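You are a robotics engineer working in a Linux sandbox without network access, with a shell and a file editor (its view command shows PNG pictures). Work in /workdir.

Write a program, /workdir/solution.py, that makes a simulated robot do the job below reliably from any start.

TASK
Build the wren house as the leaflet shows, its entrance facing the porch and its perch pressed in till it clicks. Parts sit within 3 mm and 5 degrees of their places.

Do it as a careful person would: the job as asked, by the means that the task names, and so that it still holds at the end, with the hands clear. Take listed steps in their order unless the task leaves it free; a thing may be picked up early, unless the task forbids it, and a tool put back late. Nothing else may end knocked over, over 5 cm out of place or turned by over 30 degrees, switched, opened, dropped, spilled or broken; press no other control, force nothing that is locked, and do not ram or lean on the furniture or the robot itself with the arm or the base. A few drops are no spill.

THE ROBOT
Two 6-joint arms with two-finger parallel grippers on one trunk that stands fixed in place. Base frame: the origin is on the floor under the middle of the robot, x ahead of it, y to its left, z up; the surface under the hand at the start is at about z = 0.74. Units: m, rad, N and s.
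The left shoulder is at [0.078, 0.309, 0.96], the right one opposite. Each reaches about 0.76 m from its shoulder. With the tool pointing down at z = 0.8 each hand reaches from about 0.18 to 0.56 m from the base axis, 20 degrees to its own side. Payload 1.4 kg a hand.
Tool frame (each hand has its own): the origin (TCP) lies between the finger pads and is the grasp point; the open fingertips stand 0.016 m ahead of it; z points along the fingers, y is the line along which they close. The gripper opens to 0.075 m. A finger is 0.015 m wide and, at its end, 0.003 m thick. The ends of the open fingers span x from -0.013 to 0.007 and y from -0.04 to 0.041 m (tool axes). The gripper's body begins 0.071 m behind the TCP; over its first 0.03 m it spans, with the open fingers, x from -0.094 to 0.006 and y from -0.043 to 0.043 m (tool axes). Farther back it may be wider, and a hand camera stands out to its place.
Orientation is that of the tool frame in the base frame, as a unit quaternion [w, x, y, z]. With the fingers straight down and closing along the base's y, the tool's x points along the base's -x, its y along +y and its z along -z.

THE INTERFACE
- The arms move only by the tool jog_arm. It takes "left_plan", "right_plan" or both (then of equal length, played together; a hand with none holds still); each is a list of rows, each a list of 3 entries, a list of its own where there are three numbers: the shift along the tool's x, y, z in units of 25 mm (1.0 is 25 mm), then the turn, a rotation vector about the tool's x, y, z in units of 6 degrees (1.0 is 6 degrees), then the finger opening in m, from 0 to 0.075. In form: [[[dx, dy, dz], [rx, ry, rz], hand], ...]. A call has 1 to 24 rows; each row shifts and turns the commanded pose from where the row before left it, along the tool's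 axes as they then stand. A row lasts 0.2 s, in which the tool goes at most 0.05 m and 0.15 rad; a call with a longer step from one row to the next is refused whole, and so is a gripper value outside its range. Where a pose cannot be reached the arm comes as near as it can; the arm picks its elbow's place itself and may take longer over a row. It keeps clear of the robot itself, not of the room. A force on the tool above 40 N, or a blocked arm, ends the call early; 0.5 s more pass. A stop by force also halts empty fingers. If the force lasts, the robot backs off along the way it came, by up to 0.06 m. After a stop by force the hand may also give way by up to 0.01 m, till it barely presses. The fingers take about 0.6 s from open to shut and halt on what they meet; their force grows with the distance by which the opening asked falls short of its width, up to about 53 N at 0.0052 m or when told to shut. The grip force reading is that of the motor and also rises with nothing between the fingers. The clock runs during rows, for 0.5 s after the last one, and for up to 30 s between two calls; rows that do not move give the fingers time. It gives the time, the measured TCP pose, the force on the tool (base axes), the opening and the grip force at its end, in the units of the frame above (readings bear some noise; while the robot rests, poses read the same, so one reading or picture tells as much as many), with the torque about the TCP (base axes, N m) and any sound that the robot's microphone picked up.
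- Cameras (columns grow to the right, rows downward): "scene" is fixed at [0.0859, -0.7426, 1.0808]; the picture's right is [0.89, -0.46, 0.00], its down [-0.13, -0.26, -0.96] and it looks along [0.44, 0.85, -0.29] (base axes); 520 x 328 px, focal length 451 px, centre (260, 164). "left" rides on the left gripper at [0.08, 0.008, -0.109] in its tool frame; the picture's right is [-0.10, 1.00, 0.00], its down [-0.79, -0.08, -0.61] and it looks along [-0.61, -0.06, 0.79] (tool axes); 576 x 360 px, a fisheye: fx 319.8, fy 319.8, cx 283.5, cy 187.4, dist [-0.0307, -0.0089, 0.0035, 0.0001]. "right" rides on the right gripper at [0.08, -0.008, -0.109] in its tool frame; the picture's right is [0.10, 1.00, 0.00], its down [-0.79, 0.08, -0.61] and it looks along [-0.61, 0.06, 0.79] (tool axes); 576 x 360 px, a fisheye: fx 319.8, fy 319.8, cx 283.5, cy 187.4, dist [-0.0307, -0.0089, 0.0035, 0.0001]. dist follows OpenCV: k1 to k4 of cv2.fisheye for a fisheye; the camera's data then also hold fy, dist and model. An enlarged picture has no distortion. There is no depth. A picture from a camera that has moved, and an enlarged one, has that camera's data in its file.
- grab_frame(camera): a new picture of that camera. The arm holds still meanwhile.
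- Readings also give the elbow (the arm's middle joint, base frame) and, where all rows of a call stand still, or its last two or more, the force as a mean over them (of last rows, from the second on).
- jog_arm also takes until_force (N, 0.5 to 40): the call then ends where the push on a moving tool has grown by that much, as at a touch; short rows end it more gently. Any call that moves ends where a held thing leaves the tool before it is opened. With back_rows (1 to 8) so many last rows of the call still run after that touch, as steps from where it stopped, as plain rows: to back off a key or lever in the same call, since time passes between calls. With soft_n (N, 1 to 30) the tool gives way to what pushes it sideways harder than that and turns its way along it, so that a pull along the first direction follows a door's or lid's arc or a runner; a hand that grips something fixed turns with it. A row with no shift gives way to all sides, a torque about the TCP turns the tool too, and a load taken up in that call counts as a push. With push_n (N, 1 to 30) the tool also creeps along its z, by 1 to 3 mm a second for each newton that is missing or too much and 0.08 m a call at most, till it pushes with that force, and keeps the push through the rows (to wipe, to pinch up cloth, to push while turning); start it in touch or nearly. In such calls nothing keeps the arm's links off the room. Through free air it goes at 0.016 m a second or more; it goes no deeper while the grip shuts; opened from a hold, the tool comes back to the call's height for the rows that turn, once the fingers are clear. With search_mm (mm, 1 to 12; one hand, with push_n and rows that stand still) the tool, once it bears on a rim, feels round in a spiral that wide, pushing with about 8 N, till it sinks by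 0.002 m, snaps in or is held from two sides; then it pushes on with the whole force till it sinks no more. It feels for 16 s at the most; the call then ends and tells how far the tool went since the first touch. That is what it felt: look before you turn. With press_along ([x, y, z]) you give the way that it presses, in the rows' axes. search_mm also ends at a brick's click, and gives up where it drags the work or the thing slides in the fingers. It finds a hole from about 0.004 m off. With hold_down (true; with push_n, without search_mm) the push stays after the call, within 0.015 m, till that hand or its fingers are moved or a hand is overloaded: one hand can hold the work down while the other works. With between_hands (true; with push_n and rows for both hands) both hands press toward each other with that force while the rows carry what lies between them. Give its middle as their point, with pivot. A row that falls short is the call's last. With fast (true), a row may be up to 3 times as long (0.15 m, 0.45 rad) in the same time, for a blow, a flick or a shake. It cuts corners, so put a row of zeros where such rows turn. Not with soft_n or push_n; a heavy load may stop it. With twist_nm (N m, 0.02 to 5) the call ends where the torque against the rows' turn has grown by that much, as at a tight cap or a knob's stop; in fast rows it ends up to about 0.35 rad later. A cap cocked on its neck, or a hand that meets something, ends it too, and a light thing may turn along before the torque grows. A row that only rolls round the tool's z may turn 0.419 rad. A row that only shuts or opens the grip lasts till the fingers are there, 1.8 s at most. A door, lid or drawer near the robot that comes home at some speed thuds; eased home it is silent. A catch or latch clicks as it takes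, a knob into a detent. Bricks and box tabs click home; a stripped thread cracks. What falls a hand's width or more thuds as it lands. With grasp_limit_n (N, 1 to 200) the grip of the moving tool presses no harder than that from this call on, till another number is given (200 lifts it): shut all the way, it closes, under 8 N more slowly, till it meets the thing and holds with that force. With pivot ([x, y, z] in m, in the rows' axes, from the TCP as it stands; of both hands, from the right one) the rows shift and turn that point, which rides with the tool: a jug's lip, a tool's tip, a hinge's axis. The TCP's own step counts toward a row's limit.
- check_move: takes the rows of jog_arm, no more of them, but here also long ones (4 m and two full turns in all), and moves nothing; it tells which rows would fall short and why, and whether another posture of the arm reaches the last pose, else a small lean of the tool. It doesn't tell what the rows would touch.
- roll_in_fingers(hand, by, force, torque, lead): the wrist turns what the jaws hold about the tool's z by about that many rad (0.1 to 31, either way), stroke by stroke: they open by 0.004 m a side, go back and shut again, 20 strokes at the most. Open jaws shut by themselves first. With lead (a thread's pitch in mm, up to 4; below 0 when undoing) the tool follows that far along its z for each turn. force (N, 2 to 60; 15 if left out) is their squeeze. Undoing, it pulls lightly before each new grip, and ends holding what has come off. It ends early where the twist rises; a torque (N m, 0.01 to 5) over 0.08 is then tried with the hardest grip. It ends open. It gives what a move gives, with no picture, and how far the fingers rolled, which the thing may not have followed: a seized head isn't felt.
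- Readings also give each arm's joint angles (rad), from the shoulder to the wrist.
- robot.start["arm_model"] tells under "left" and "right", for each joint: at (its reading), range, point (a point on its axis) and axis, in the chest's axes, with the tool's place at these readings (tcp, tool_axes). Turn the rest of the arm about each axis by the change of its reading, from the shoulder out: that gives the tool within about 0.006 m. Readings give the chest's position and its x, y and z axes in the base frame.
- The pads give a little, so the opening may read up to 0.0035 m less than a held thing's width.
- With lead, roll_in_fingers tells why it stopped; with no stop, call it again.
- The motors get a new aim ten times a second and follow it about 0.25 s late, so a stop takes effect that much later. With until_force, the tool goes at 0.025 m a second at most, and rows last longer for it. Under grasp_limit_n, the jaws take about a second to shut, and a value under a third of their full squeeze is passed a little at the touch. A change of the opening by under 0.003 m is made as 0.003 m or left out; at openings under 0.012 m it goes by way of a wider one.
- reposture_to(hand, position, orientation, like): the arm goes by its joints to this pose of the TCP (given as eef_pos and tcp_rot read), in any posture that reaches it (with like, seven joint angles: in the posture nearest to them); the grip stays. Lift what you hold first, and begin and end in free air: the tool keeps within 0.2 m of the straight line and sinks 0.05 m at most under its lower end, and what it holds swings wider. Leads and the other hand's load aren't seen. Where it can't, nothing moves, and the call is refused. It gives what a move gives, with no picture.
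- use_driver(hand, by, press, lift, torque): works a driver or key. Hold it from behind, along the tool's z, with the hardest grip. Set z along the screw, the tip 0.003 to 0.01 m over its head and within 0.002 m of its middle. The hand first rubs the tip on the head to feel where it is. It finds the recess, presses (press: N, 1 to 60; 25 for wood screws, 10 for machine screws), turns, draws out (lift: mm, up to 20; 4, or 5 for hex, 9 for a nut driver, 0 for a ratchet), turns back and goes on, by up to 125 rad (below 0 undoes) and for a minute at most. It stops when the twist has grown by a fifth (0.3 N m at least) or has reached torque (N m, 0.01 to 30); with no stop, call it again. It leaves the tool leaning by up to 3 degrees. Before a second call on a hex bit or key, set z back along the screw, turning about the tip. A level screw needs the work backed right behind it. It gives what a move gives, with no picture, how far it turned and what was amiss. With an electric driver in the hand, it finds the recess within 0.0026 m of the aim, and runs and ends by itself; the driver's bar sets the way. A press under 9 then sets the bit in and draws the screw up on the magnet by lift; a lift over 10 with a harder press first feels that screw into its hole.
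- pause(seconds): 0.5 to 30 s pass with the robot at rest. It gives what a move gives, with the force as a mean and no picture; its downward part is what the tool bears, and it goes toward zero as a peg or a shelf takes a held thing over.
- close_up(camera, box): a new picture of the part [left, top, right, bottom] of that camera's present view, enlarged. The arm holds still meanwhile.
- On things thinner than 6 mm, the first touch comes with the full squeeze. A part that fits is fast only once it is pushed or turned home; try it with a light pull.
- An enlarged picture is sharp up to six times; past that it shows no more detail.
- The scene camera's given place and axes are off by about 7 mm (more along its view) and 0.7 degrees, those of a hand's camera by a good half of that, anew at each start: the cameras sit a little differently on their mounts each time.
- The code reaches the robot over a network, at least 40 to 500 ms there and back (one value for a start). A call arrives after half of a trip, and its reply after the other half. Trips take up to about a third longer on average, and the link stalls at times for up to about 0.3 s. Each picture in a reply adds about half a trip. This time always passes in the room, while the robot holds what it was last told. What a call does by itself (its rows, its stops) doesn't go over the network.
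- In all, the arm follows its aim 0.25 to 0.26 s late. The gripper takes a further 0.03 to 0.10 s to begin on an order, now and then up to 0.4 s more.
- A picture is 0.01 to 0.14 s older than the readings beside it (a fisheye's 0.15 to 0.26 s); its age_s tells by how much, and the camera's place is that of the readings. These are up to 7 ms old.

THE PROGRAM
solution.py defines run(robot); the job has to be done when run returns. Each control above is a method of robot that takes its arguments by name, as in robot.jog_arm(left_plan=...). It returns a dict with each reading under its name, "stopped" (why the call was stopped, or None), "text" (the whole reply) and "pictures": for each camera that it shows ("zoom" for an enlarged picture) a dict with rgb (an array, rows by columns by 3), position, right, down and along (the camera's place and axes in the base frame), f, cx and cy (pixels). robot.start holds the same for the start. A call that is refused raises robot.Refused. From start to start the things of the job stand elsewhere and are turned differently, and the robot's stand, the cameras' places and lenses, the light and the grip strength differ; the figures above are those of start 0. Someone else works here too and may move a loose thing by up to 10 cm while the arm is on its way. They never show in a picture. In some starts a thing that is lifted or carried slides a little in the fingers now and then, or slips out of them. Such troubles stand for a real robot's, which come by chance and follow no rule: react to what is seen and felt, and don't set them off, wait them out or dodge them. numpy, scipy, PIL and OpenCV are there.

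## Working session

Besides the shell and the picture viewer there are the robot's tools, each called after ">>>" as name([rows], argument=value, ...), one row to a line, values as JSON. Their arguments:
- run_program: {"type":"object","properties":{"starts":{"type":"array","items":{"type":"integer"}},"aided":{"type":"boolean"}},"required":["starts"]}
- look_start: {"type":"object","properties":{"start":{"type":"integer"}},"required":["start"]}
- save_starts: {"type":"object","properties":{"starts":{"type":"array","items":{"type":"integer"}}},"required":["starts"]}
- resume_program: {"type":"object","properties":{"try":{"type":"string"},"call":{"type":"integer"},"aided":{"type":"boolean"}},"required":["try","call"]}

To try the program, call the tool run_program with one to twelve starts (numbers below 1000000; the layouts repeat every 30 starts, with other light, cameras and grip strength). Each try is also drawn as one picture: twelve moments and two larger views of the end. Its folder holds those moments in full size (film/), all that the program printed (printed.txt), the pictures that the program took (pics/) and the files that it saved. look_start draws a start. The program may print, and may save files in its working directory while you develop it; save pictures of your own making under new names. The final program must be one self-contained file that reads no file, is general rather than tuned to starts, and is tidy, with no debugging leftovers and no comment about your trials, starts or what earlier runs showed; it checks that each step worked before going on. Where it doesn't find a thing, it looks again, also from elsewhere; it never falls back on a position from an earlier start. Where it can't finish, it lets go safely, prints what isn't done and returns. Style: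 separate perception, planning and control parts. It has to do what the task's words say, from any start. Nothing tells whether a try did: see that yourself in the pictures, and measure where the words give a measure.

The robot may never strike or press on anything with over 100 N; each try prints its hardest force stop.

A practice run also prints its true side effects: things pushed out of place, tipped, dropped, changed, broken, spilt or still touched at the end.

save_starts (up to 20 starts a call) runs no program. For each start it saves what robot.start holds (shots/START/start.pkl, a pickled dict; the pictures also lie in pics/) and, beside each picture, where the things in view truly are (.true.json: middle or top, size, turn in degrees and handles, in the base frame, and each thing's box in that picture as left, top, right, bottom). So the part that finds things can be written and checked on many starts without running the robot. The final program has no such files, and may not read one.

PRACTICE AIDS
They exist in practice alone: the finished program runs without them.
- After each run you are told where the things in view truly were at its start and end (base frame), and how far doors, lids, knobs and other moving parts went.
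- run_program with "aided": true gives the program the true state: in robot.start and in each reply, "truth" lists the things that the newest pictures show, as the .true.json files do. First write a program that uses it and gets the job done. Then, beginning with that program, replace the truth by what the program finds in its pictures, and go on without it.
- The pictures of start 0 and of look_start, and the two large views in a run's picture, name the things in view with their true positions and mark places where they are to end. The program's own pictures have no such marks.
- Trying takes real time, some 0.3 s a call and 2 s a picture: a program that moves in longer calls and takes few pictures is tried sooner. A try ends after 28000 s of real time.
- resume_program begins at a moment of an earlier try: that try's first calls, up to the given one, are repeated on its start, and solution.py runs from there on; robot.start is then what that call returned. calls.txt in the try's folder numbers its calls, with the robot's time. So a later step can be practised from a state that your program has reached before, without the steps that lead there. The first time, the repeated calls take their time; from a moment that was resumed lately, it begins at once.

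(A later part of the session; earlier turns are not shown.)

View /tmp/m.png

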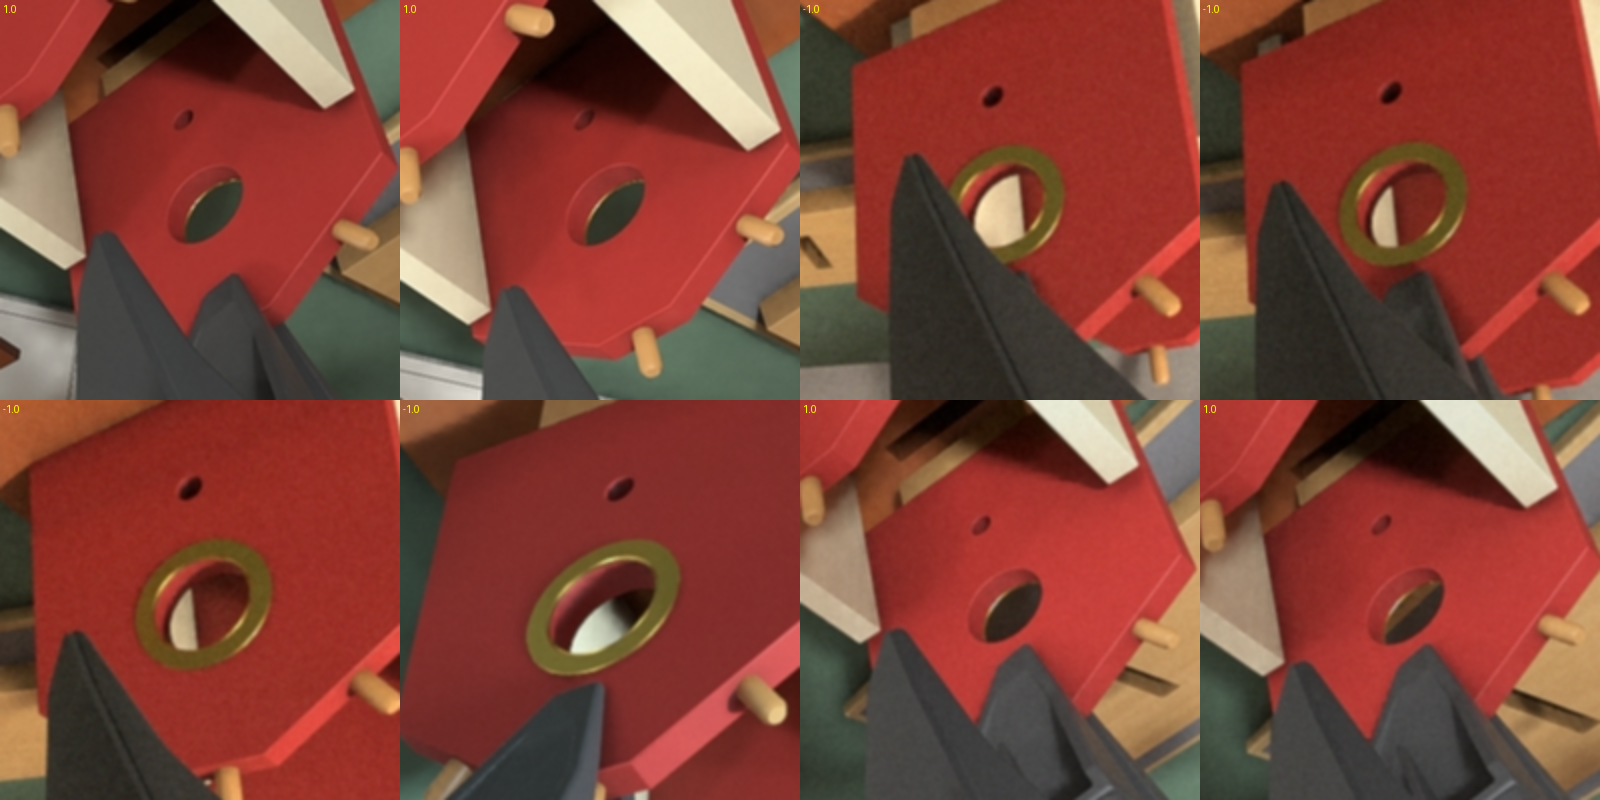

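```bash
cd /workdir/src; wc -l *.py; cat a_geometry.py b_parts.py
```

```text
   113 a_geometry.py
   258 b_parts.py
     6 build.py
   344 c_vision.py
   421 d_scene.py
   206 e_reach.py
   470 f_plan.py
   210 g_control.py
   425 h_job.py
  2453 total
import re
from contextlib import contextmanager
from functools import lru_cache
from itertools import permutations

import cv2
import numpy as np
from scipy.ndimage import gaussian_filter1d
from scipy.sparse.csgraph import dijkstra
from scipy.spatial import ConvexHull
from scipy.spatial.distance import cdist
from scipy.spatial.transform import Rotation

# ======================================================================================================================
# Geometry. Poses are 4 x 4 matrices in metres; a twist is a shift followed by a rotation vector.
# ======================================================================================================================

MM = 0.001
HANDS = ("left", "right")
OTHER = {"left": "right", "right": "left"}
SAME = np.eye(4)


def unit(v):
    v = np.asarray(v, float)
    return v / np.linalg.norm(v, axis=-1, keepdims=True)


def pose(R=None, p=None):
    T = np.eye(4)
    if R is not None:
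        T[:3, :3] = R
    if p is not None:
        T[:3, 3] = p
    return T


def shift(x=0.0, y=0.0, z=0.0):
    """A shift, given in mm."""
    return pose(None, (x * MM, y * MM, z * MM))


def turn(axis, degrees):
    return pose(spin("xyz".index(axis), np.radians(degrees)))


def spin(axis, angles):
    """Rotation matrices about the axis 0, 1 or 2, for an angle or an array of them."""
    c, s = np.cos(angles), np.sin(angles)
    i, j = (axis + 1) % 3, (axis + 2) % 3
    R = np.zeros(np.shape(angles) + (3, 3))
    R[..., axis, axis], R[..., i, i], R[..., j, j], R[..., j, i], R[..., i, j] = 1, c, c, s, -s
    return R


def rot(v):
    """The rotation matrix of a rotation vector."""
    angle = float(np.sqrt(v[0] * v[0] + v[1] * v[1] + v[2] * v[2]))
    if angle < 1e-12:
        return np.eye(3)
    x, y, z = v[0] / angle, v[1] / angle, v[2] / angle
    K = np.array([[0, -z, y], [z, 0, -x], [-y, x, 0]])
    return np.eye(3) + np.sin(angle) * K + (1 - np.cos(angle)) * K @ K


def rotvec(R):
    w = np.array([R[2, 1] - R[1, 2], R[0, 2] - R[2, 0], R[1, 0] - R[0, 1]]) / 2
    s, c = np.linalg.norm(w), (R[0, 0] + R[1, 1] + R[2, 2] - 1) / 2
    if c < -0.95:
        return Rotation.from_matrix(R[:3, :3]).as_rotvec()
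    return w if s < 1e-9 else w * np.arctan2(s, c) / s


def twist(x):
    return pose(rot(x[3:]), x[:3])


def twist_of(T):
    return np.r_[T[:3, 3], rotvec(T)]


def inv(T):
    return np.linalg.inv(T)


def apply(T, points):
    return np.asarray(points, float) @ np.swapaxes(T[..., :3, :3], -1, -2) + (T[:3, 3] if T.ndim == 2 else T[..., None, :3, 3])


def apart(A, B):
    """How many mm and degrees lie between two poses."""
    x = twist_of(inv(A) @ B)
    return np.linalg.norm(x[:3]) / MM, np.degrees(np.linalg.norm(x[3:]))


def between(A, B, count):
    """So many poses along the straight way from A to B, the last of them B."""
    x = twist_of(inv(A) @ B)
    return np.array([A @ twist(x * k / count) for k in range(1, count + 1)])


def doubt(mm, degrees):
    """The covariance of a pose that is known to so many mm and degrees (one figure, or one for each axis)."""
    return np.diag(np.r_[np.broadcast_to(mm, 3) * MM, np.radians(np.broadcast_to(degrees, 3))] ** 2.0)


def carry_over(T):
    """The matrix that turns a small twist of a frame into the twist of the frame at T in it."""
    R, p = T[:3, :3].T, T[:3, 3]
    return np.block([[R, R @ np.cross(np.eye(3), p).T], [np.zeros((3, 3)), R]])


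DOWN = turn("y", 180)
from a_geometry import *

# ======================================================================================================================
# Models of the kit and of the hand, drawn in mm
# ======================================================================================================================

COLOURS = ["orange", "red", "cream", "teal", "wood", "dowel", "grey"]
SHARP, SMOOTH, RIM = 0, 1, 2


def rect(x0, x1, y0, y1):
    return [(x0, y0), (x1, y0), (x1, y1), (x0, y1)]


class Shape:
    """A thing as convex solids, which hide and collide, and as points along its edges, which are seen."""

    def __init__(self, name, colour):
        self.name, self.main_colour = name, colour
        self.solids, self.corners, self._rows = [], [], []

    def solid(self, points):
        points = np.asarray(points, float) * MM
        self.solids.append(np.unique(np.round(ConvexHull(points).equations, 6), axis=0))
        self.corners.append(points)

    def box(self, x0, x1, y0, y1, z0, z1):
        self.solid([(x, y, z) for x, y in rect(x0, x1, y0, y1) for z in (z0, z1)])
        return self

    def edge(self, a, b, n1, n2, colour=None, kind=SHARP, spacing=3.0):
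        """The edge from a to b between the faces with the normals n1 and n2."""
        a, b = np.asarray(a, float), np.asarray(b, float)
        length = np.linalg.norm(b - a)
        count = max(1, round(length / spacing))
        for s in (np.arange(count) + 0.5) / count:
            self._rows.append(np.r_[(a + s * (b - a)) * MM, (b - a) / length, n1, n2, kind,
                                    COLOURS.index(colour or self.main_colour)])

    def prism(self, outline, lo, hi, axes, colour=None, skip=(), spacing=3.0):
        """outline runs anticlockwise in axes[0:2] and is drawn out along axes[2]. Faces in skip get no edges."""
        order = ["xyz".index(c) for c in axes]

        def at(u, v, w):
            p = np.zeros(3)
            p[order] = u, v, w
            return p

        self.solid([at(u, v, w) for u, v in outline for w in (lo, hi)])
        sides = list(zip(outline, outline[1:] + outline[:1]))
        normals = [unit(at(b[1] - a[1], a[0] - b[0], 0)) for a, b in sides]
        for i, (a, b) in enumerate(sides):
            following = (i + 1) % len(sides)
            for name, w, sign in (("lo", lo, -1), ("hi", hi, 1)):
                if i not in skip and name not in skip:
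                    self.edge(at(*a, w), at(*b, w), normals[i], at(0, 0, sign), colour, spacing=spacing)
            if i not in skip and following not in skip:
                self.edge(at(*b, lo), at(*b, hi), normals[i], normals[following], colour, spacing=0.4 * spacing)
        return self

    def rod(self, start, axis, profile, colour=None, spacing=1.5, sides=16):
        """A convex body of revolution; profile lists (distance along the axis, radius)."""
        axis = unit(axis)
        u = unit(np.cross(axis, [0, 1, 0] if abs(axis[1]) < 0.7 else [1, 0, 0]))
        v = np.cross(axis, u)

        def radial(k):
            return np.cos(2 * np.pi * k / sides) * u + np.sin(2 * np.pi * k / sides) * v

        def at(i, k):
            return np.asarray(start, float) + profile[i][0] * axis + profile[i][1] * radial(k)

        def face(i, k):
            if i < 0 or i >= len(profile) - 1:
                return -axis if i < 0 else axis
            (s0, r0), (s1, r1) = profile[i], profile[i + 1]
            return unit((s1 - s0) * radial(k + 0.5) + (r0 - r1) * axis)

        self.solid([at(i, k) for i in range(len(profile)) for k in range(0, sides, 2)])
        for k in range(sides):
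            for i in range(len(profile)):
                self.edge(at(i, k), at(i, k + 1), face(i - 1, k), face(i, k), colour, SMOOTH, spacing)
                if i + 1 < len(profile):
                    self.edge(at(i, k), at(i + 1, k), face(i, k - 1), face(i, k), colour, SMOOTH, spacing)
        return self

    def opening(self, loop, normal, spacing=2.0):
        """The rim of a slot in the face with this normal."""
        loop = np.asarray(loop, float)
        for a, b in zip(loop, np.roll(loop, -1, axis=0)):
            wall = unit(np.cross(normal, b - a))
            self.edge(a, b, normal, wall * np.sign(wall @ (loop.mean(0) - a)), None, RIM, spacing)

    def hole(self, centre, normal, radius, sides=16):
        u = unit(np.cross(normal, [1, 0, 0]))
        a = 2 * np.pi * np.arange(sides)[:, None] / sides
        ring = np.cos(a) * u + np.sin(a) * np.cross(normal, u)
        self.opening(centre + radius / np.cos(np.pi / sides) * ring, normal, 3.0)

    def done(self):
        rows = np.array(self._rows).reshape(-1, 14)
        self.points, self.along, self.n1, self.n2 = (rows[:, i:i + 3] for i in (0, 3, 6, 9))
        self.kind, self.colour = rows[:, 12].astype(int), rows[:, 13].astype(int)
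        every = np.vstack(self.corners)
        self.lo, self.hi = every.min(0), every.max(0)
        self.middle = (self.lo + self.hi) / 2
        self.radius = np.linalg.norm(every - self.middle, axis=1).max()
        self.skin = self.points[np.unique(np.round(self.points / (9 * MM)), axis=0, return_index=True)[1]]
        return self


SLOPE = 35.0
SLOPE_PEG = np.array([36.0, 95 + 19 * np.tan(np.radians(SLOPE))])
RIDGE = 95 + 43 * np.tan(np.radians(SLOPE))
TAB = 14.0
PERCH_HEIGHT = 36.0


def floor_shape():
    """The origin is on top, amid the four slots; the porch lies toward -y."""
    shape = Shape("floor", "orange").prism(rect(-75, 75, -100, 70), -18, 0, "xyz")
    for side in (-50, 50):
        shape.opening([(x, side + y, 0) for x, y in rect(-28.5, 28.5, -5.5, 5.5)], (0, 0, 1))
        shape.opening([(side + x, y, 0) for x, y in rect(-5.5, 5.5, -20.5, 20.5)], (0, 0, 1))
    return shape.done()


def add_tab(shape, half):
    shape.prism([(1.5 - half, -TAB), (half - 1.5, -TAB), (half, 1.5 - TAB), (half, 0), (-half, 0), (-half, 1.5 - TAB)],
                -5, 5, "xzy", "wood", skip=(3,))


def gable_shape(entrance):
    """The origin is amid the lower edge; the entrance's ring faces -y."""
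    shape = Shape("entrance gable" if entrance else "plain gable", "red")
    shape.prism([(-55, 0), (55, 0), (55, 95), (12, RIDGE), (-12, RIDGE), (-55, 95)], -5, 5, "xzy")
    add_tab(shape, 28)
    shape.rod((0, 0, RIDGE), (0, 0, 1), [(0, 3), (13, 3), (14, 2)], "wood")
    for side in (-1, 1):
        normal = (side * np.sin(np.radians(SLOPE)), 0, np.cos(np.radians(SLOPE)))
        shape.rod((side * SLOPE_PEG[0], 0, SLOPE_PEG[1]), normal, [(0, 3), (11, 3), (12, 2)], "wood")
    if entrance:
        shape.hole(np.array([0, -5, PERCH_HEIGHT]), (0, -1, 0), 3.7)
        shape.solid([(21 * np.cos(a), y, 75 + 21 * np.sin(a)) for a in np.arange(8) * np.pi / 4 for y in (-7, -5)])
    return shape.done()


def wall_shape():
    shape = Shape("wall", "cream").prism(rect(-44, 44, 0, 91), -5, 5, "xzy")
    add_tab(shape, 20)
    return shape.done()


def panel_shape():
    """The origin is amid the underside; +x runs up the roof."""
    shape = Shape("roof panel", "teal").prism(rect(-39, 39, -76, 76), 0, 8, "xyz")
    shape.prism(rect(-39, 21, -7, 7), 8, 20, "xyz", skip=("lo",), spacing=2)
    for y in (-50, 50):
        shape.hole(np.array([11, y, 8]), (0, 0, 1), 3.8)
    return shape.done()


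def beam_shape():
    shape = Shape("ridge beam", "orange").prism(rect(-23, 23, -80, 80), 10, 18, "xyz")
    shape.prism(rect(-9.5, 9.5, -79.5, 79.5), 0, 10, "xyz", skip=("hi",))
    for y in (-50, 50):
        shape.hole(np.array([0, y, 18]), (0, 0, 1), 3.85)
    return shape.done()


def perch_shape():
    """The origin is at the shoulder; the thin tip points along +x."""
    shape = Shape("perch", "dowel").rod((0, 0, 0), (1, 0, 0), [(-36, 4.8), (-35.5, 5.6), (-34.3, 6), (0, 6)], spacing=1.0)
    return shape.rod((0, 0, 0), (1, 0, 0), [(0, 3.6), (7.5, 3.6), (9, 2.4)], spacing=0.7).done()


def tray_shape():
    """The origin is on top, amid the mat, whose edges are the ones looked for."""
    shape, corners = Shape("tray", "grey").box(-125, 125, -150, 150, -9, 0), [(x, y, 0) for x, y in rect(-120, 120, -145, 145)]
    for a, b in zip(corners, corners[1:] + corners[:1]):
        shape.edge(a, b, (0, 0, 1), unit(np.add(a, b) - (0, 0, 9999)), spacing=6)
    return shape.done()


# A finger, from its tip to its root: z, the x of its back edge, and its thickness. Its front edge is at x = 6.
FINGER = np.array([(16, -5, 2.5), (12, -8.5, 3.1), (-8, -26.5, 6.6), (-14, -32, 7.9), (-25, -42, 12.3),
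                   (-38, -61, 17.5), (-52, -82, 24.5), (-62, -95, 24.5)])


@lru_cache(maxsize=None)
def hand_shape(gap):
    """The hand, in the tool's frame, with the edges that its own camera sees."""
    shape = Shape("hand", "grey").box(-94, 8, -50, 50, -101, -60)
    for side in (-1, 1):
        def at(x, thickness, z):
            return x, side * (gap / MM / 2 + thickness), z

        shape.solid([at(x, t, z) for z, back, thick in FINGER for x in (back, 6) for t in (0, thick)])
        shape.edge(at(6, 2.92, 13), at(5.97, 6.64, -8), (1, 0, 0), (0, side, 3), spacing=1)
        shape.edge(at(6.46, 7.88, -14), at(6.85, 17.49, -38), (1, 0, 0), (0, side, 3), spacing=1)
        shape.edge(at(6, 0.7, 15.7), at(6, 1.9, 15.7), (1, 0, 0), (0, 0, 1), spacing=0.15)
    return shape.done()


FLOOR, PLAIN, ENTRANCE, WALL = floor_shape(), gable_shape(False), gable_shape(True), wall_shape()
PANEL, BEAM, PERCH = panel_shape(), beam_shape(), perch_shape()
BOARDS = (PLAIN, ENTRANCE, WALL)
BLOCK = Shape("perch block", "wood").prism(rect(-20, 20, -20, 20), 0, 14, "xyz", spacing=2).done()
TRAY = tray_shape()
BORDER = Shape("tray's border", "wood").box(-127, 127, 143, 152, -9, 0).box(-127, 127, -152, -143, -9, 0)
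BORDER.box(118, 127, -152, 152, -9, 0).box(-127, -118, -152, 152, -9, 0).done()
RACK = Shape("rack", "wood").prism(rect(-60, 60, -130, 130), -16, 0, "xyz", spacing=8).box(-100, 100, -150, 150, -25, -16).done()
LEAFLET = Shape("leaflet", "grey").prism([(0, 0), (3, 0), (155, 264), (152, 265)], -210, 210, "yzx", spacing=10).done()
WRIST = Shape("wrist", "grey").box(-86, -2, -42, 42, -260, -101).box(-2, 108, -27, 27, -138, -92).done()
FOREARM = Shape("forearm", "grey").box(-280, 40, -42, 42, -42, 42).done()
STAND = Shape("stand", "grey").box(-80, 170, -500, 500, 827, 900).box(-70, 15, -45, 45, 890, 1600).done()

BENCH, TRAY_TOP = 740.0, 749.0
FURNITURE = [(STAND, SAME), (Shape("bench", "grey").box(100, 1200, -1000, 1000, 600, BENCH).done(), SAME)]

# Where the boards stand in the rack, the perch's block on the tray, and the perch in its block
RACK_SLOTS = [(WALL, shift(0, -105)), (WALL, shift(0, -35)), (ENTRANCE, shift(0, 40)), (PLAIN, shift(0, 110))]
BLOCK_SPOT, IN_BLOCK = shift(80, -105), shift(z=14) @ turn("y", 90)

# How things lie on a level surface at z = 0; the first is the usual one
RESTS = {FLOOR: [shift(z=18)], PANEL: [SAME], BEAM: [SAME], PERCH: [shift(z=6)],
         RACK: [shift(z=25)], TRAY: [shift(z=9)], LEAFLET: [SAME]}
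RESTS.update({board: [shift(z=TAB), shift(z=5) @ turn("x", 90), shift(z=5) @ turn("x", -90)] for board in BOARDS})

# Where the parts go, in the floor's frame
PLACES = {
    PLAIN: [shift(0, 50, 0)],
    WALL: [shift(x, 0, 0) @ turn("z", 90) for x in (-50, 50)],
    ENTRANCE: [shift(0, -50, 0)],
    PANEL: [turn("z", a) @ shift(-SLOPE_PEG[0], 0, SLOPE_PEG[1]) @ turn("y", -SLOPE) @ shift(-11) for a in (0, 180)],
    BEAM: [shift(0, 0, RIDGE)],
    PERCH: [shift(0, -55, PERCH_HEIGHT) @ turn("z", 90)],
}
LEAFLET_ORDER = [PLAIN, WALL, WALL, ENTRANCE, PANEL, PANEL, BEAM, PERCH]

# The turns after which a part looks and fits as before
HALF_TURN = np.array([SAME, turn("z", 180)])
LIKE_TURNS = {FLOOR: SAME[None], PLAIN: HALF_TURN, ENTRANCE: SAME[None], WALL: HALF_TURN, PANEL: SAME[None],
              BEAM: HALF_TURN, PERCH: np.array([turn("x", a) for a in range(0, 360, 15)])}

# The way in which a part goes into its place, in its own frame; how many mm of it are guided; the points that lead
WAYS = {PLAIN: ((0, 0, -1), TAB, [(-28, 0, -TAB), (28, 0, -TAB)]), WALL: ((0, 0, -1), TAB, [(-20, 0, -TAB), (20, 0, -TAB)]),
        PANEL: ((0, 0, -1), 12.0, [(11, -50, 0), (11, 50, 0)]), BEAM: ((0, 0, -1), 14.0, [(0, -50, 0), (0, 50, 0)]),
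        PERCH: ((1, 0, 0), 9.0, [(9, 0, 0)])}
WAYS[ENTRANCE] = WAYS[PLAIN]

# Boards that go in close beside others come down this much nearer to the porch
ASIDE = {WALL: shift(y=-9), ENTRANCE: shift(y=-9)}


def drawn_out(shape, mm):
    """The pose of a part that is drawn so many mm out of its place, in the frame of that place."""
    return shift(*-mm * np.array(WAYS[shape][0]))
```

```bash
cd /workdir/src; cat c_vision.py
```

```text
from b_parts import *

# ======================================================================================================================
# Perception: finding the models in pictures
# ======================================================================================================================

# Colours, as lines with a width in the plane (log R/G, log B/G), once the bench top has been balanced to BENCH_HUE
BENCH_HUE = np.array([-0.17, -0.19])
HUES = {"orange": ((0.45, -0.36), (0.74, -0.80), 0.085), "red": ((0.80, -0.07), (1.40, -0.30), 0.13),
        "cream": ((0.03, -0.17), (0.14, -0.33), 0.06), "teal": ((-0.50, -0.02), (-1.30, -0.05), 0.10),
        "wood": ((0.22, -0.36), (0.50, -0.78), 0.065), "grey": ((0.0, 0.03), (0.15, -0.11), 0.06)}
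GLARES = {"cream": (-0.03, 0.0), "wood": (0.05, -0.3), "red": (0.55, -0.05)}  # what overexposure makes of them


def hue_of(rgb):
    logs = np.log(rgb + 6.0)
    return logs[..., [0, 2]] - logs[..., 1:2]


def colour_cast(pictures):
    """How far the colour of the green bench top lies off its usual one in these pictures."""
    rgb = np.vstack([cv2.blur(p["rgb"].astype(np.float32), (3, 3))[::2, ::2].reshape(-1, 3) for p in pictures])
    hue = hue_of(rgb[rgb.max(1) > 45])
    a, b = hue.T
    green = (a < -0.03) & (a > -0.45) & (a + b < -0.24) & (a + b > -0.48)
    return np.median(hue[green], axis=0) - BENCH_HUE if green.sum() > 500 else np.zeros(2)


def camera_of(picture):
    axes = np.array([picture["right"], picture["down"], picture["along"]]).T
    return pose(Rotation.from_matrix(axes).as_matrix(), picture["position"])


class View:
    """One picture of a hand's camera, taken at the joint angles q with the fingers gap apart.

    camera and tool are the poses of these two in the base frame, as far as they are known.
    """

    def __init__(self, picture, cast, hand, q, gap):
        self.rgb = picture["rgb"].astype(np.float32)
        self.size = np.array(self.rgb.shape[1::-1])
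        self.f = np.array([picture["f"], picture.get("fy", picture["f"])], float)
        self.dist = picture["dist"] if picture.get("model") == "fisheye" else None
        self.centre = np.array([picture["cx"], picture["cy"]], float) - 0.5
        self.hue = hue_of(cv2.GaussianBlur(self.rgb, (0, 0), 0.8)) - np.float32(cast)
        slopes = gaussian_filter1d(cv2.blur(self.rgb, (1, 3))[::8], 0.8, axis=1, order=1)
        self.grain = np.median(np.linalg.norm(slopes, axis=2))
        self.hand, self.q, self.fingers = hand, q, hand_shape(round(gap, 4))
        self.camera, self.tool, self._maps = SAME, None, {}

    def own_hand(self):
        return [] if self.tool is None else [(self.fingers, self.tool)]

    def _bend(self, angle):
        k, a2 = self.dist, angle * angle
        return angle * (1 + a2 * (k[0] + a2 * (k[1] + a2 * (k[2] + a2 * k[3]))))

    def project(self, P):
        """The pixels of points given in the camera's frame."""
        if self.dist is None:
            return P[..., :2] / np.maximum(P[..., 2:], 1e-3) * self.f + self.centre
        r = np.hypot(P[..., 0], P[..., 1]) + 1e-9
        return P[..., :2] * (self._bend(np.minimum(np.arctan2(r, P[..., 2]), 1.5)) / r)[..., None] * self.f + self.centre

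    def rays(self, pixels):
        m = (np.asarray(pixels, float) - self.centre) / self.f
        if self.dist is None:
            return unit(np.c_[m, np.ones(len(m))])
        r = np.linalg.norm(m, axis=1, keepdims=True) + 1e-12
        angle = r.copy()
        for _ in range(6):
            angle += r - self._bend(angle)
        return np.c_[m / r * np.sin(angle), np.cos(angle)]

    def inside(self, pixels, margin=3):
        return ((pixels > margin) & (pixels < self.size - 1 - margin)).all(-1)

    def _near_hues(self, a, b, width):
        d = np.subtract(b, a, dtype=np.float32)
        u, v = self.hue[..., 0] - np.float32(a[0]), self.hue[..., 1] - np.float32(a[1])
        s = np.clip((u * d[0] + v * d[1]) / (d @ d), 0, 1)
        return np.exp(-((u - s * d[0]) ** 2 + (v - s * d[1]) ** 2) / np.float32(2 * width ** 2))

    def likeness(self, colour):
        """For each pixel, from 0 to 1, how well it has that colour. The dowel is of wood, and orange in the shade."""
        if colour == "dowel" and colour not in self._maps:
            shade = np.clip(1.8 - self.rgb.max(2) / 80, 0, 0.7)
            self._maps[colour] = np.maximum(self.likeness("wood"), shade * self.likeness("orange"))
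        if colour not in self._maps:
            light, dark, width = HUES[colour]
            self._maps[colour] = self._near_hues(light, dark, width)
            if colour in GLARES:
                glare = np.clip(self.rgb.max(2) / 20 - 10, 0, 1) * self._near_hues(light, GLARES[colour], width)
                self._maps[colour] = np.maximum(self._maps[colour], glare)
        return self._maps[colour]

    def covered(self, bodies):
        """A picture that is 1 where these bodies, a list of (shape, pose), appear."""
        rows, columns = np.mgrid[0.5:self.size[1]:2, 0.5:self.size[0]:2]
        if "rays" not in self._maps:
            self._maps["rays"] = self.rays(np.c_[columns.ravel(), rows.ravel()])
        mask = hidden(2 * self._maps["rays"], placed(bodies, inv(self.camera)), 0).reshape(rows.shape).astype(np.float32)
        return cv2.dilate(cv2.resize(mask, self.rgb.shape[1::-1], interpolation=cv2.INTER_NEAREST), np.ones((5, 5)))

    def filling(self, shape, T, masked):
        """How much of where a shape at T would appear has its colour, outside of a mask."""
        inside = cv2.erode(self.covered([(shape, T)]), np.ones((7, 7))) * (1 - self.covered(self.own_hand()))
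        return (inside * (self.likeness(shape.main_colour) > 0.3) * (1 - masked)).sum() / (inside.sum() + 1)

    def shows(self, points, bodies):
        """Which of these points lie well inside the picture, and behind none of the bodies."""
        P = apply(inv(self.camera), points)
        return self.inside(self.project(P), 20) & ~hidden(P, placed(bodies + self.own_hand(), inv(self.camera)))


def sample(image, pixels):
    return cv2.remap(image, pixels.astype(np.float32), None, cv2.INTER_LINEAR, borderMode=cv2.BORDER_REPLICATE)


def hidden(P, bodies, slack=0.0008):
    """Which of the points P lie behind one of the bodies, all in the camera's frame."""
    reach = np.linalg.norm(P, axis=1)
    rays = P / reach[:, None]
    out = np.zeros(len(P), bool)
    for shape, T in bodies:
        middle = apply(T, shape.middle)
        near = np.flatnonzero(~out & (middle @ middle - (rays @ middle) ** 2 < shape.radius ** 2))
        if not len(near):
            continue
        eye, local = -T[:3, 3] @ T[:3, :3], rays[near] @ T[:3, :3]
        for planes in shape.solids:
            rate = local @ planes[:, :3].T
            rate[np.abs(rate) < 1e-9] = 1e-9
            t = -(planes[:, :3] @ eye + planes[:, 3]) / rate
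            enter = np.where(rate < 0, t, 0.0).max(1)
            leave = np.minimum(np.where(rate > 0, t, np.inf).min(1), reach[near])
            out[near[leave - enter > slack]] = True
    return out


def placed(group, T):
    return [(shape, T @ S) for shape, S in group]


class Outline:
    """The edge points of a group, a list of (shape, pose), that a view should show when the group stands at T."""

    def __init__(self, view, group, T, others=(), whole=False):
        self.view, self.to_camera = view, inv(view.camera)
        T = self.to_camera @ T
        bodies, rows = placed(group, T), []
        for (shape, S), (_, W) in zip(group, bodies):
            sight = unit(-W[:3, 3] @ W[:3, :3] - shape.points)
            f1, f2 = (shape.n1 * sight).sum(1), (shape.n2 * sight).sum(1)
            front, back = np.maximum(f1, f2), np.minimum(f1, f2)
            crease = (shape.kind == SHARP) & (back > 0)
            keep = np.where(shape.kind == RIM, f1 > 0.25, (front > 0) & ((back <= 0) | (crease & (back > 0.1))))
            outward = np.where(shape.kind[:, None] == RIM, shape.n2, shape.n1 + shape.n2)
            rows.append(np.c_[apply(S, shape.points), shape.along @ S[:3, :3].T, outward @ S[:3, :3].T,
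                              shape.kind, crease, shape.colour][keep])
        rows = np.vstack(rows)
        P = apply(T, rows[:, :3])
        keep = (P[:, 2] > 0.02) & (whole | view.inside(view.project(P)))
        keep[keep] = ~hidden(P[keep], bodies + placed([*others, *([] if whole else view.own_hand())], self.to_camera))
        rays = unit(P) @ T[:3, :3]
        across = np.cross(rays, rows[:, 3:6])
        keep &= np.linalg.norm(across, axis=1) > 0.2
        rows, P, across = rows[keep], P[keep], unit(across[keep])
        self.points, self.pixels = rows[:, :3], view.project(P)
        self.across = across * np.where((across * rows[:, 6:9]).sum(1) < 0, -1, 1)[:, None]
        step, out = (view.project(P + 1e-4 * v @ T[:3, :3].T) - self.pixels for v in (rows[:, 3:6], self.across))
        normal = unit(step[:, ::-1] * [1, -1] + 1e-12)
        self.normal = normal * np.where((out * normal).sum(1) < 0, -1, 1)[:, None]
        self.per_mm = view.f[0] * MM / np.linalg.norm(P, axis=1)
        self.rim, self.crease, self.colour = rows[:, 9] == RIM, rows[:, 10] > 0, rows[:, 11].astype(int)

    def __len__(self):
        return len(self.points)

    def likeness(self, pixels, rows=slice(None)):
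        """How well the pixels, a row of them for each point, have that point's colour."""
        out = np.zeros(pixels.shape[:2], np.float32)
        for colour in np.unique(self.colour[rows]):
            mine = self.colour[rows] == colour
            out[mine] = sample(self.view.likeness(COLOURS[colour]), pixels[mine])
        return out

    def silhouette(self, count):
        """The indices of about so many points on the outer contour."""
        rows = np.flatnonzero(~self.crease & ~self.rim)
        return rows[::max(1, len(rows) // count)]

    def find_edges(self, reach):
        """Finds, across each point, the three likeliest edges: their offsets in pixels and their merits."""
        pad = 7
        s = np.arange(-2 * reach - pad, 2 * reach + pad + 1) * 0.5
        line = self.pixels[:, None] + s[None, :, None] * self.normal[:, None]
        side = self.normal[:, None, ::-1] * [1, -1]
        rgb = sum(sample(self.view.rgb, line + k * side) for k in (-1.0, 0.0, 1.0)) / 3
        slope = np.linalg.norm(gaussian_filter1d(rgb, 1.4, axis=1, order=1), axis=2) * 2
        strength = np.maximum(slope - 2 * self.view.grain, 0) / (gaussian_filter1d(rgb.max(2), 6, axis=1) + 25)
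        self.lit = rgb[:, len(s) // 2 - 4].max(1) > 32
        like = self.likeness(line)
        inner = np.maximum(np.roll(like, 4, 1), np.roll(like, 7, 1))
        outer = np.minimum(np.roll(like, -4, 1), np.roll(like, -7, 1))
        fits = np.where(self.crease[:, None], 0.6 * np.minimum(inner, outer),
                        inner * np.where(self.rim[:, None], 1.0, 1 - 0.75 * outer))
        merit = fits * strength / (strength + 0.04) * (strength > 0.005)
        before, after = np.roll(slope, 1, 1), np.roll(slope, -1, 1)
        merit[(slope < before) | (slope <= after) | ~self.view.inside(line, 1)] = 0
        merit[:, :pad] = merit[:, -pad:] = 0
        offsets = s + 0.25 * (before - after) / np.minimum(before - 2 * slope + after, -1e-6)
        best = np.argsort(-merit, axis=1)[:, :3]
        self.merit = np.take_along_axis(merit, best, 1)
        self.offsets = np.where(self.merit > 0.02, np.take_along_axis(offsets, best, 1), 1e3)

    def match(self, T, scale):
        """Misses against the best edges, in units of their scatter, and their weights; their slopes by a twist of T
        and by the usual swelling of a contour in a picture."""
        T = self.to_camera @ T
        P = apply(T, self.points)
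        pixels = self.view.project(P)
        scatter = np.maximum(scale, np.hypot(0.9, 0.3 * self.per_mm))[:, None]
        slopes = np.stack([((self.view.project(P + 1e-5 * axis) - pixels) * self.normal).sum(1) / 1e-5
                           for axis in T[:3, :3].T], 1) / scatter
        misses = (self.offsets - ((pixels - self.pixels) * self.normal).sum(1)[:, None]) / scatter
        weights = self.merit / (1 + misses ** 2) ** 2
        pick = np.argmax(weights, 1)[:, None]
        swelling = ~self.crease * np.hypot(0.35, 0.15 * self.per_mm) / scatter[:, 0]
        return (np.take_along_axis(misses, pick, 1)[:, 0], np.take_along_axis(weights, pick, 1)[:, 0],
                np.c_[slopes, np.cross(self.points, slopes), swelling])

    def promise(self):
        """About the information that a fit of this outline would give."""
        J = np.c_[self.across / MM, np.cross(self.points, self.across) / MM, 0.25 * ~self.crease]
        return without_swelling(J.T * np.where(self.crease, 0.2, 1.0) @ J)[:6, :6]


def without_swelling(normal):
    """Takes the unknown swelling, the seventh unknown, out of normal equations."""
    return normal - np.outer(normal[:, 6], normal[6]) / (normal[6, 6] + 1)


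class Fit:
    """The pose near a guess at which the edges of a group lie best on those in the views.

    share is the part of its visible contour that was found, and count the number of points; information and pull
    are the curvature and the slope of the evidence there, by a twist of the pose.
    """

    TRUST = 0.4

    def __init__(self, views, group, guess, covariance, others=(), reach=14, prior=None):
        prior, stiffness = guess if prior is None else prior, np.linalg.inv(covariance)
        self.pose, self.outlines, self.count, self.share = guess, [], 0, 0.0
        self.information, self.pull = np.zeros((6, 6)), np.zeros(6)
        for reach in [r for r in (24, 14, 7) if r <= reach] + [4, 3]:
            self.outlines = [o for o in (Outline(view, group, self.pose, others) for view in views) if len(o)]
            if not self.outlines:
                return
            for outline in self.outlines:
                outline.find_edges(reach)
            for scale in np.geomspace(0.7, 0.3, 4) * reach:
                self._weigh(scale)
                strain = stiffness @ twist_of(inv(prior) @ self.pose)
                self.pose = self.pose @ twist(np.linalg.solve(self.information + stiffness, self.pull - strain))
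        miss, weight = self._weigh(0)
        found = (np.abs(miss) < 1.3) & (weight > 0.03)
        contour = np.concatenate([~o.crease for o in self.outlines]) & (found | np.concatenate([o.lit for o in self.outlines]))
        self.count, self.share = int(found[contour].sum()), float(found[contour].sum() / max(1, contour.sum()))

    def _weigh(self, scale):
        miss, weight, J = (np.concatenate(x) for x in zip(*(o.match(self.pose, scale) for o in self.outlines)))
        normal = without_swelling(J.T * weight * self.TRUST @ np.c_[J, miss])
        self.information, self.pull = normal[:6, :6], normal[:6, 7]
        return miss, weight

    @property
    def merit(self):
        """Grows with the points found and falls with those missed."""
        return self.count * (1 - 1.5 * (1 / max(self.share, 0.01) - 1))


def align_by_colour(view, group, T, degrees, others=()):
    """Turns a group about the camera, by up to so many degrees, till its contour has its colour just inside."""
    outline = Outline(view, group, T, others)
    rows = outline.silhouette(250)
    if len(rows) < 20:
        return T
    rays = unit(apply(outline.to_camera @ T, outline.points[rows]))
    middle = unit(rays.mean(0))
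    u = unit(np.cross(middle, [0, 1, 0]))
    grid = np.radians(np.linspace(-degrees, degrees, 29))
    turns = np.array([a * u + b * np.cross(middle, u) for a in grid for b in grid])
    pixels = view.project(rays[:, None] + np.cross(turns[None], rays[:, None]))
    depth = (grid[1] - grid[0]) * view.f[0] * outline.normal[rows, None]
    score = sum(outline.likeness(pixels - k * depth, rows) - outline.likeness(pixels + k * depth, rows) for k in (0.8, 1.6))
    score = (score * view.inside(pixels)).mean(0) - 0.1 * (turns ** 2).sum(1) / grid[-1] ** 2
    return view.camera @ pose(rot(turns[np.argmax(score)])) @ outline.to_camera @ T


def coloured_spots(view, colour, height, step, masked):
    """The cells of a level grid at that height which the view shows in this colour, outside of a mask."""
    mask = (view.likeness(colour) > 0.45) & (masked + view.covered(view.own_hand()) == 0)
    rows, columns = np.nonzero(cv2.dilate(cv2.erode(mask.astype(np.uint8), np.ones((5, 5))), np.ones((13, 13))))
    rays = view.rays(np.c_[columns, rows]) @ view.camera[:3, :3].T
    reach = (height - view.camera[2, 3]) / np.minimum(rays[:, 2], -1e-6)
    spots = (view.camera[:3, 3] + reach[:, None] * rays)[(reach > 0) & (reach < 0.62)]
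    spots = spots[(spots[:, 0] > 0.13) & (spots[:, 0] < 0.9) & (np.abs(spots[:, 1]) < 0.7), :2]
    return np.unique(np.round(spots / step), axis=0) * step


def guess_poses(views, group, rest, spots, headings, step, count, known):
    """The likeliest poses of a group that lies as rest does, with rest's origin at one of the spots.

    A pose is judged by the colours just inside and just outside of its contour, but where the known bodies are.
    """
    open_parts = [1 - view.covered(known + view.own_hand()) for view in views]
    tiles = np.floor(spots / max(0.13, 12 * step))
    rated = []
    for tile in np.unique(tiles, axis=0):
        mine = np.c_[spots, np.zeros(len(spots))][(tiles == tile).all(1)]
        middle = mine.mean(0)
        for heading in headings:
            T = pose(None, middle) @ turn("z", heading) @ rest
            score = np.zeros(len(mine))
            for view, open_part in zip(views, open_parts):
                outline = Outline(view, group, T, whole=True)
                rows = outline.silhouette(45)
                if len(rows) < 10:
                    continue
                moves = (mine - middle) @ outline.to_camera[:3, :3].T
                inner, outer = (view.project(apply(outline.to_camera @ T, outline.points[rows] + k * step *
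                                                   outline.across[rows])[:, None] + moves) for k in (-1.1, 1.1))
                seen = view.inside(inner) * view.inside(outer) * sample(open_part, inner) * sample(open_part, outer)
                score += (seen * (outline.likeness(inner, rows) - outline.likeness(outer, rows) - 0.25)).mean(0)
            rated += [(score[k], pose(None, mine[k] - middle) @ T) for k in np.argsort(-score)[:2]]
    best = []
    for score, T in sorted(rated, key=lambda row: -row[0]):
        if score > 0.06 and len(best) < count and all(max(apart(T, other)[0] * MM / step / 3, apart(T, other)[1] / 25) > 1
                                                      for other in best):
            best.append(T)
    return best
```

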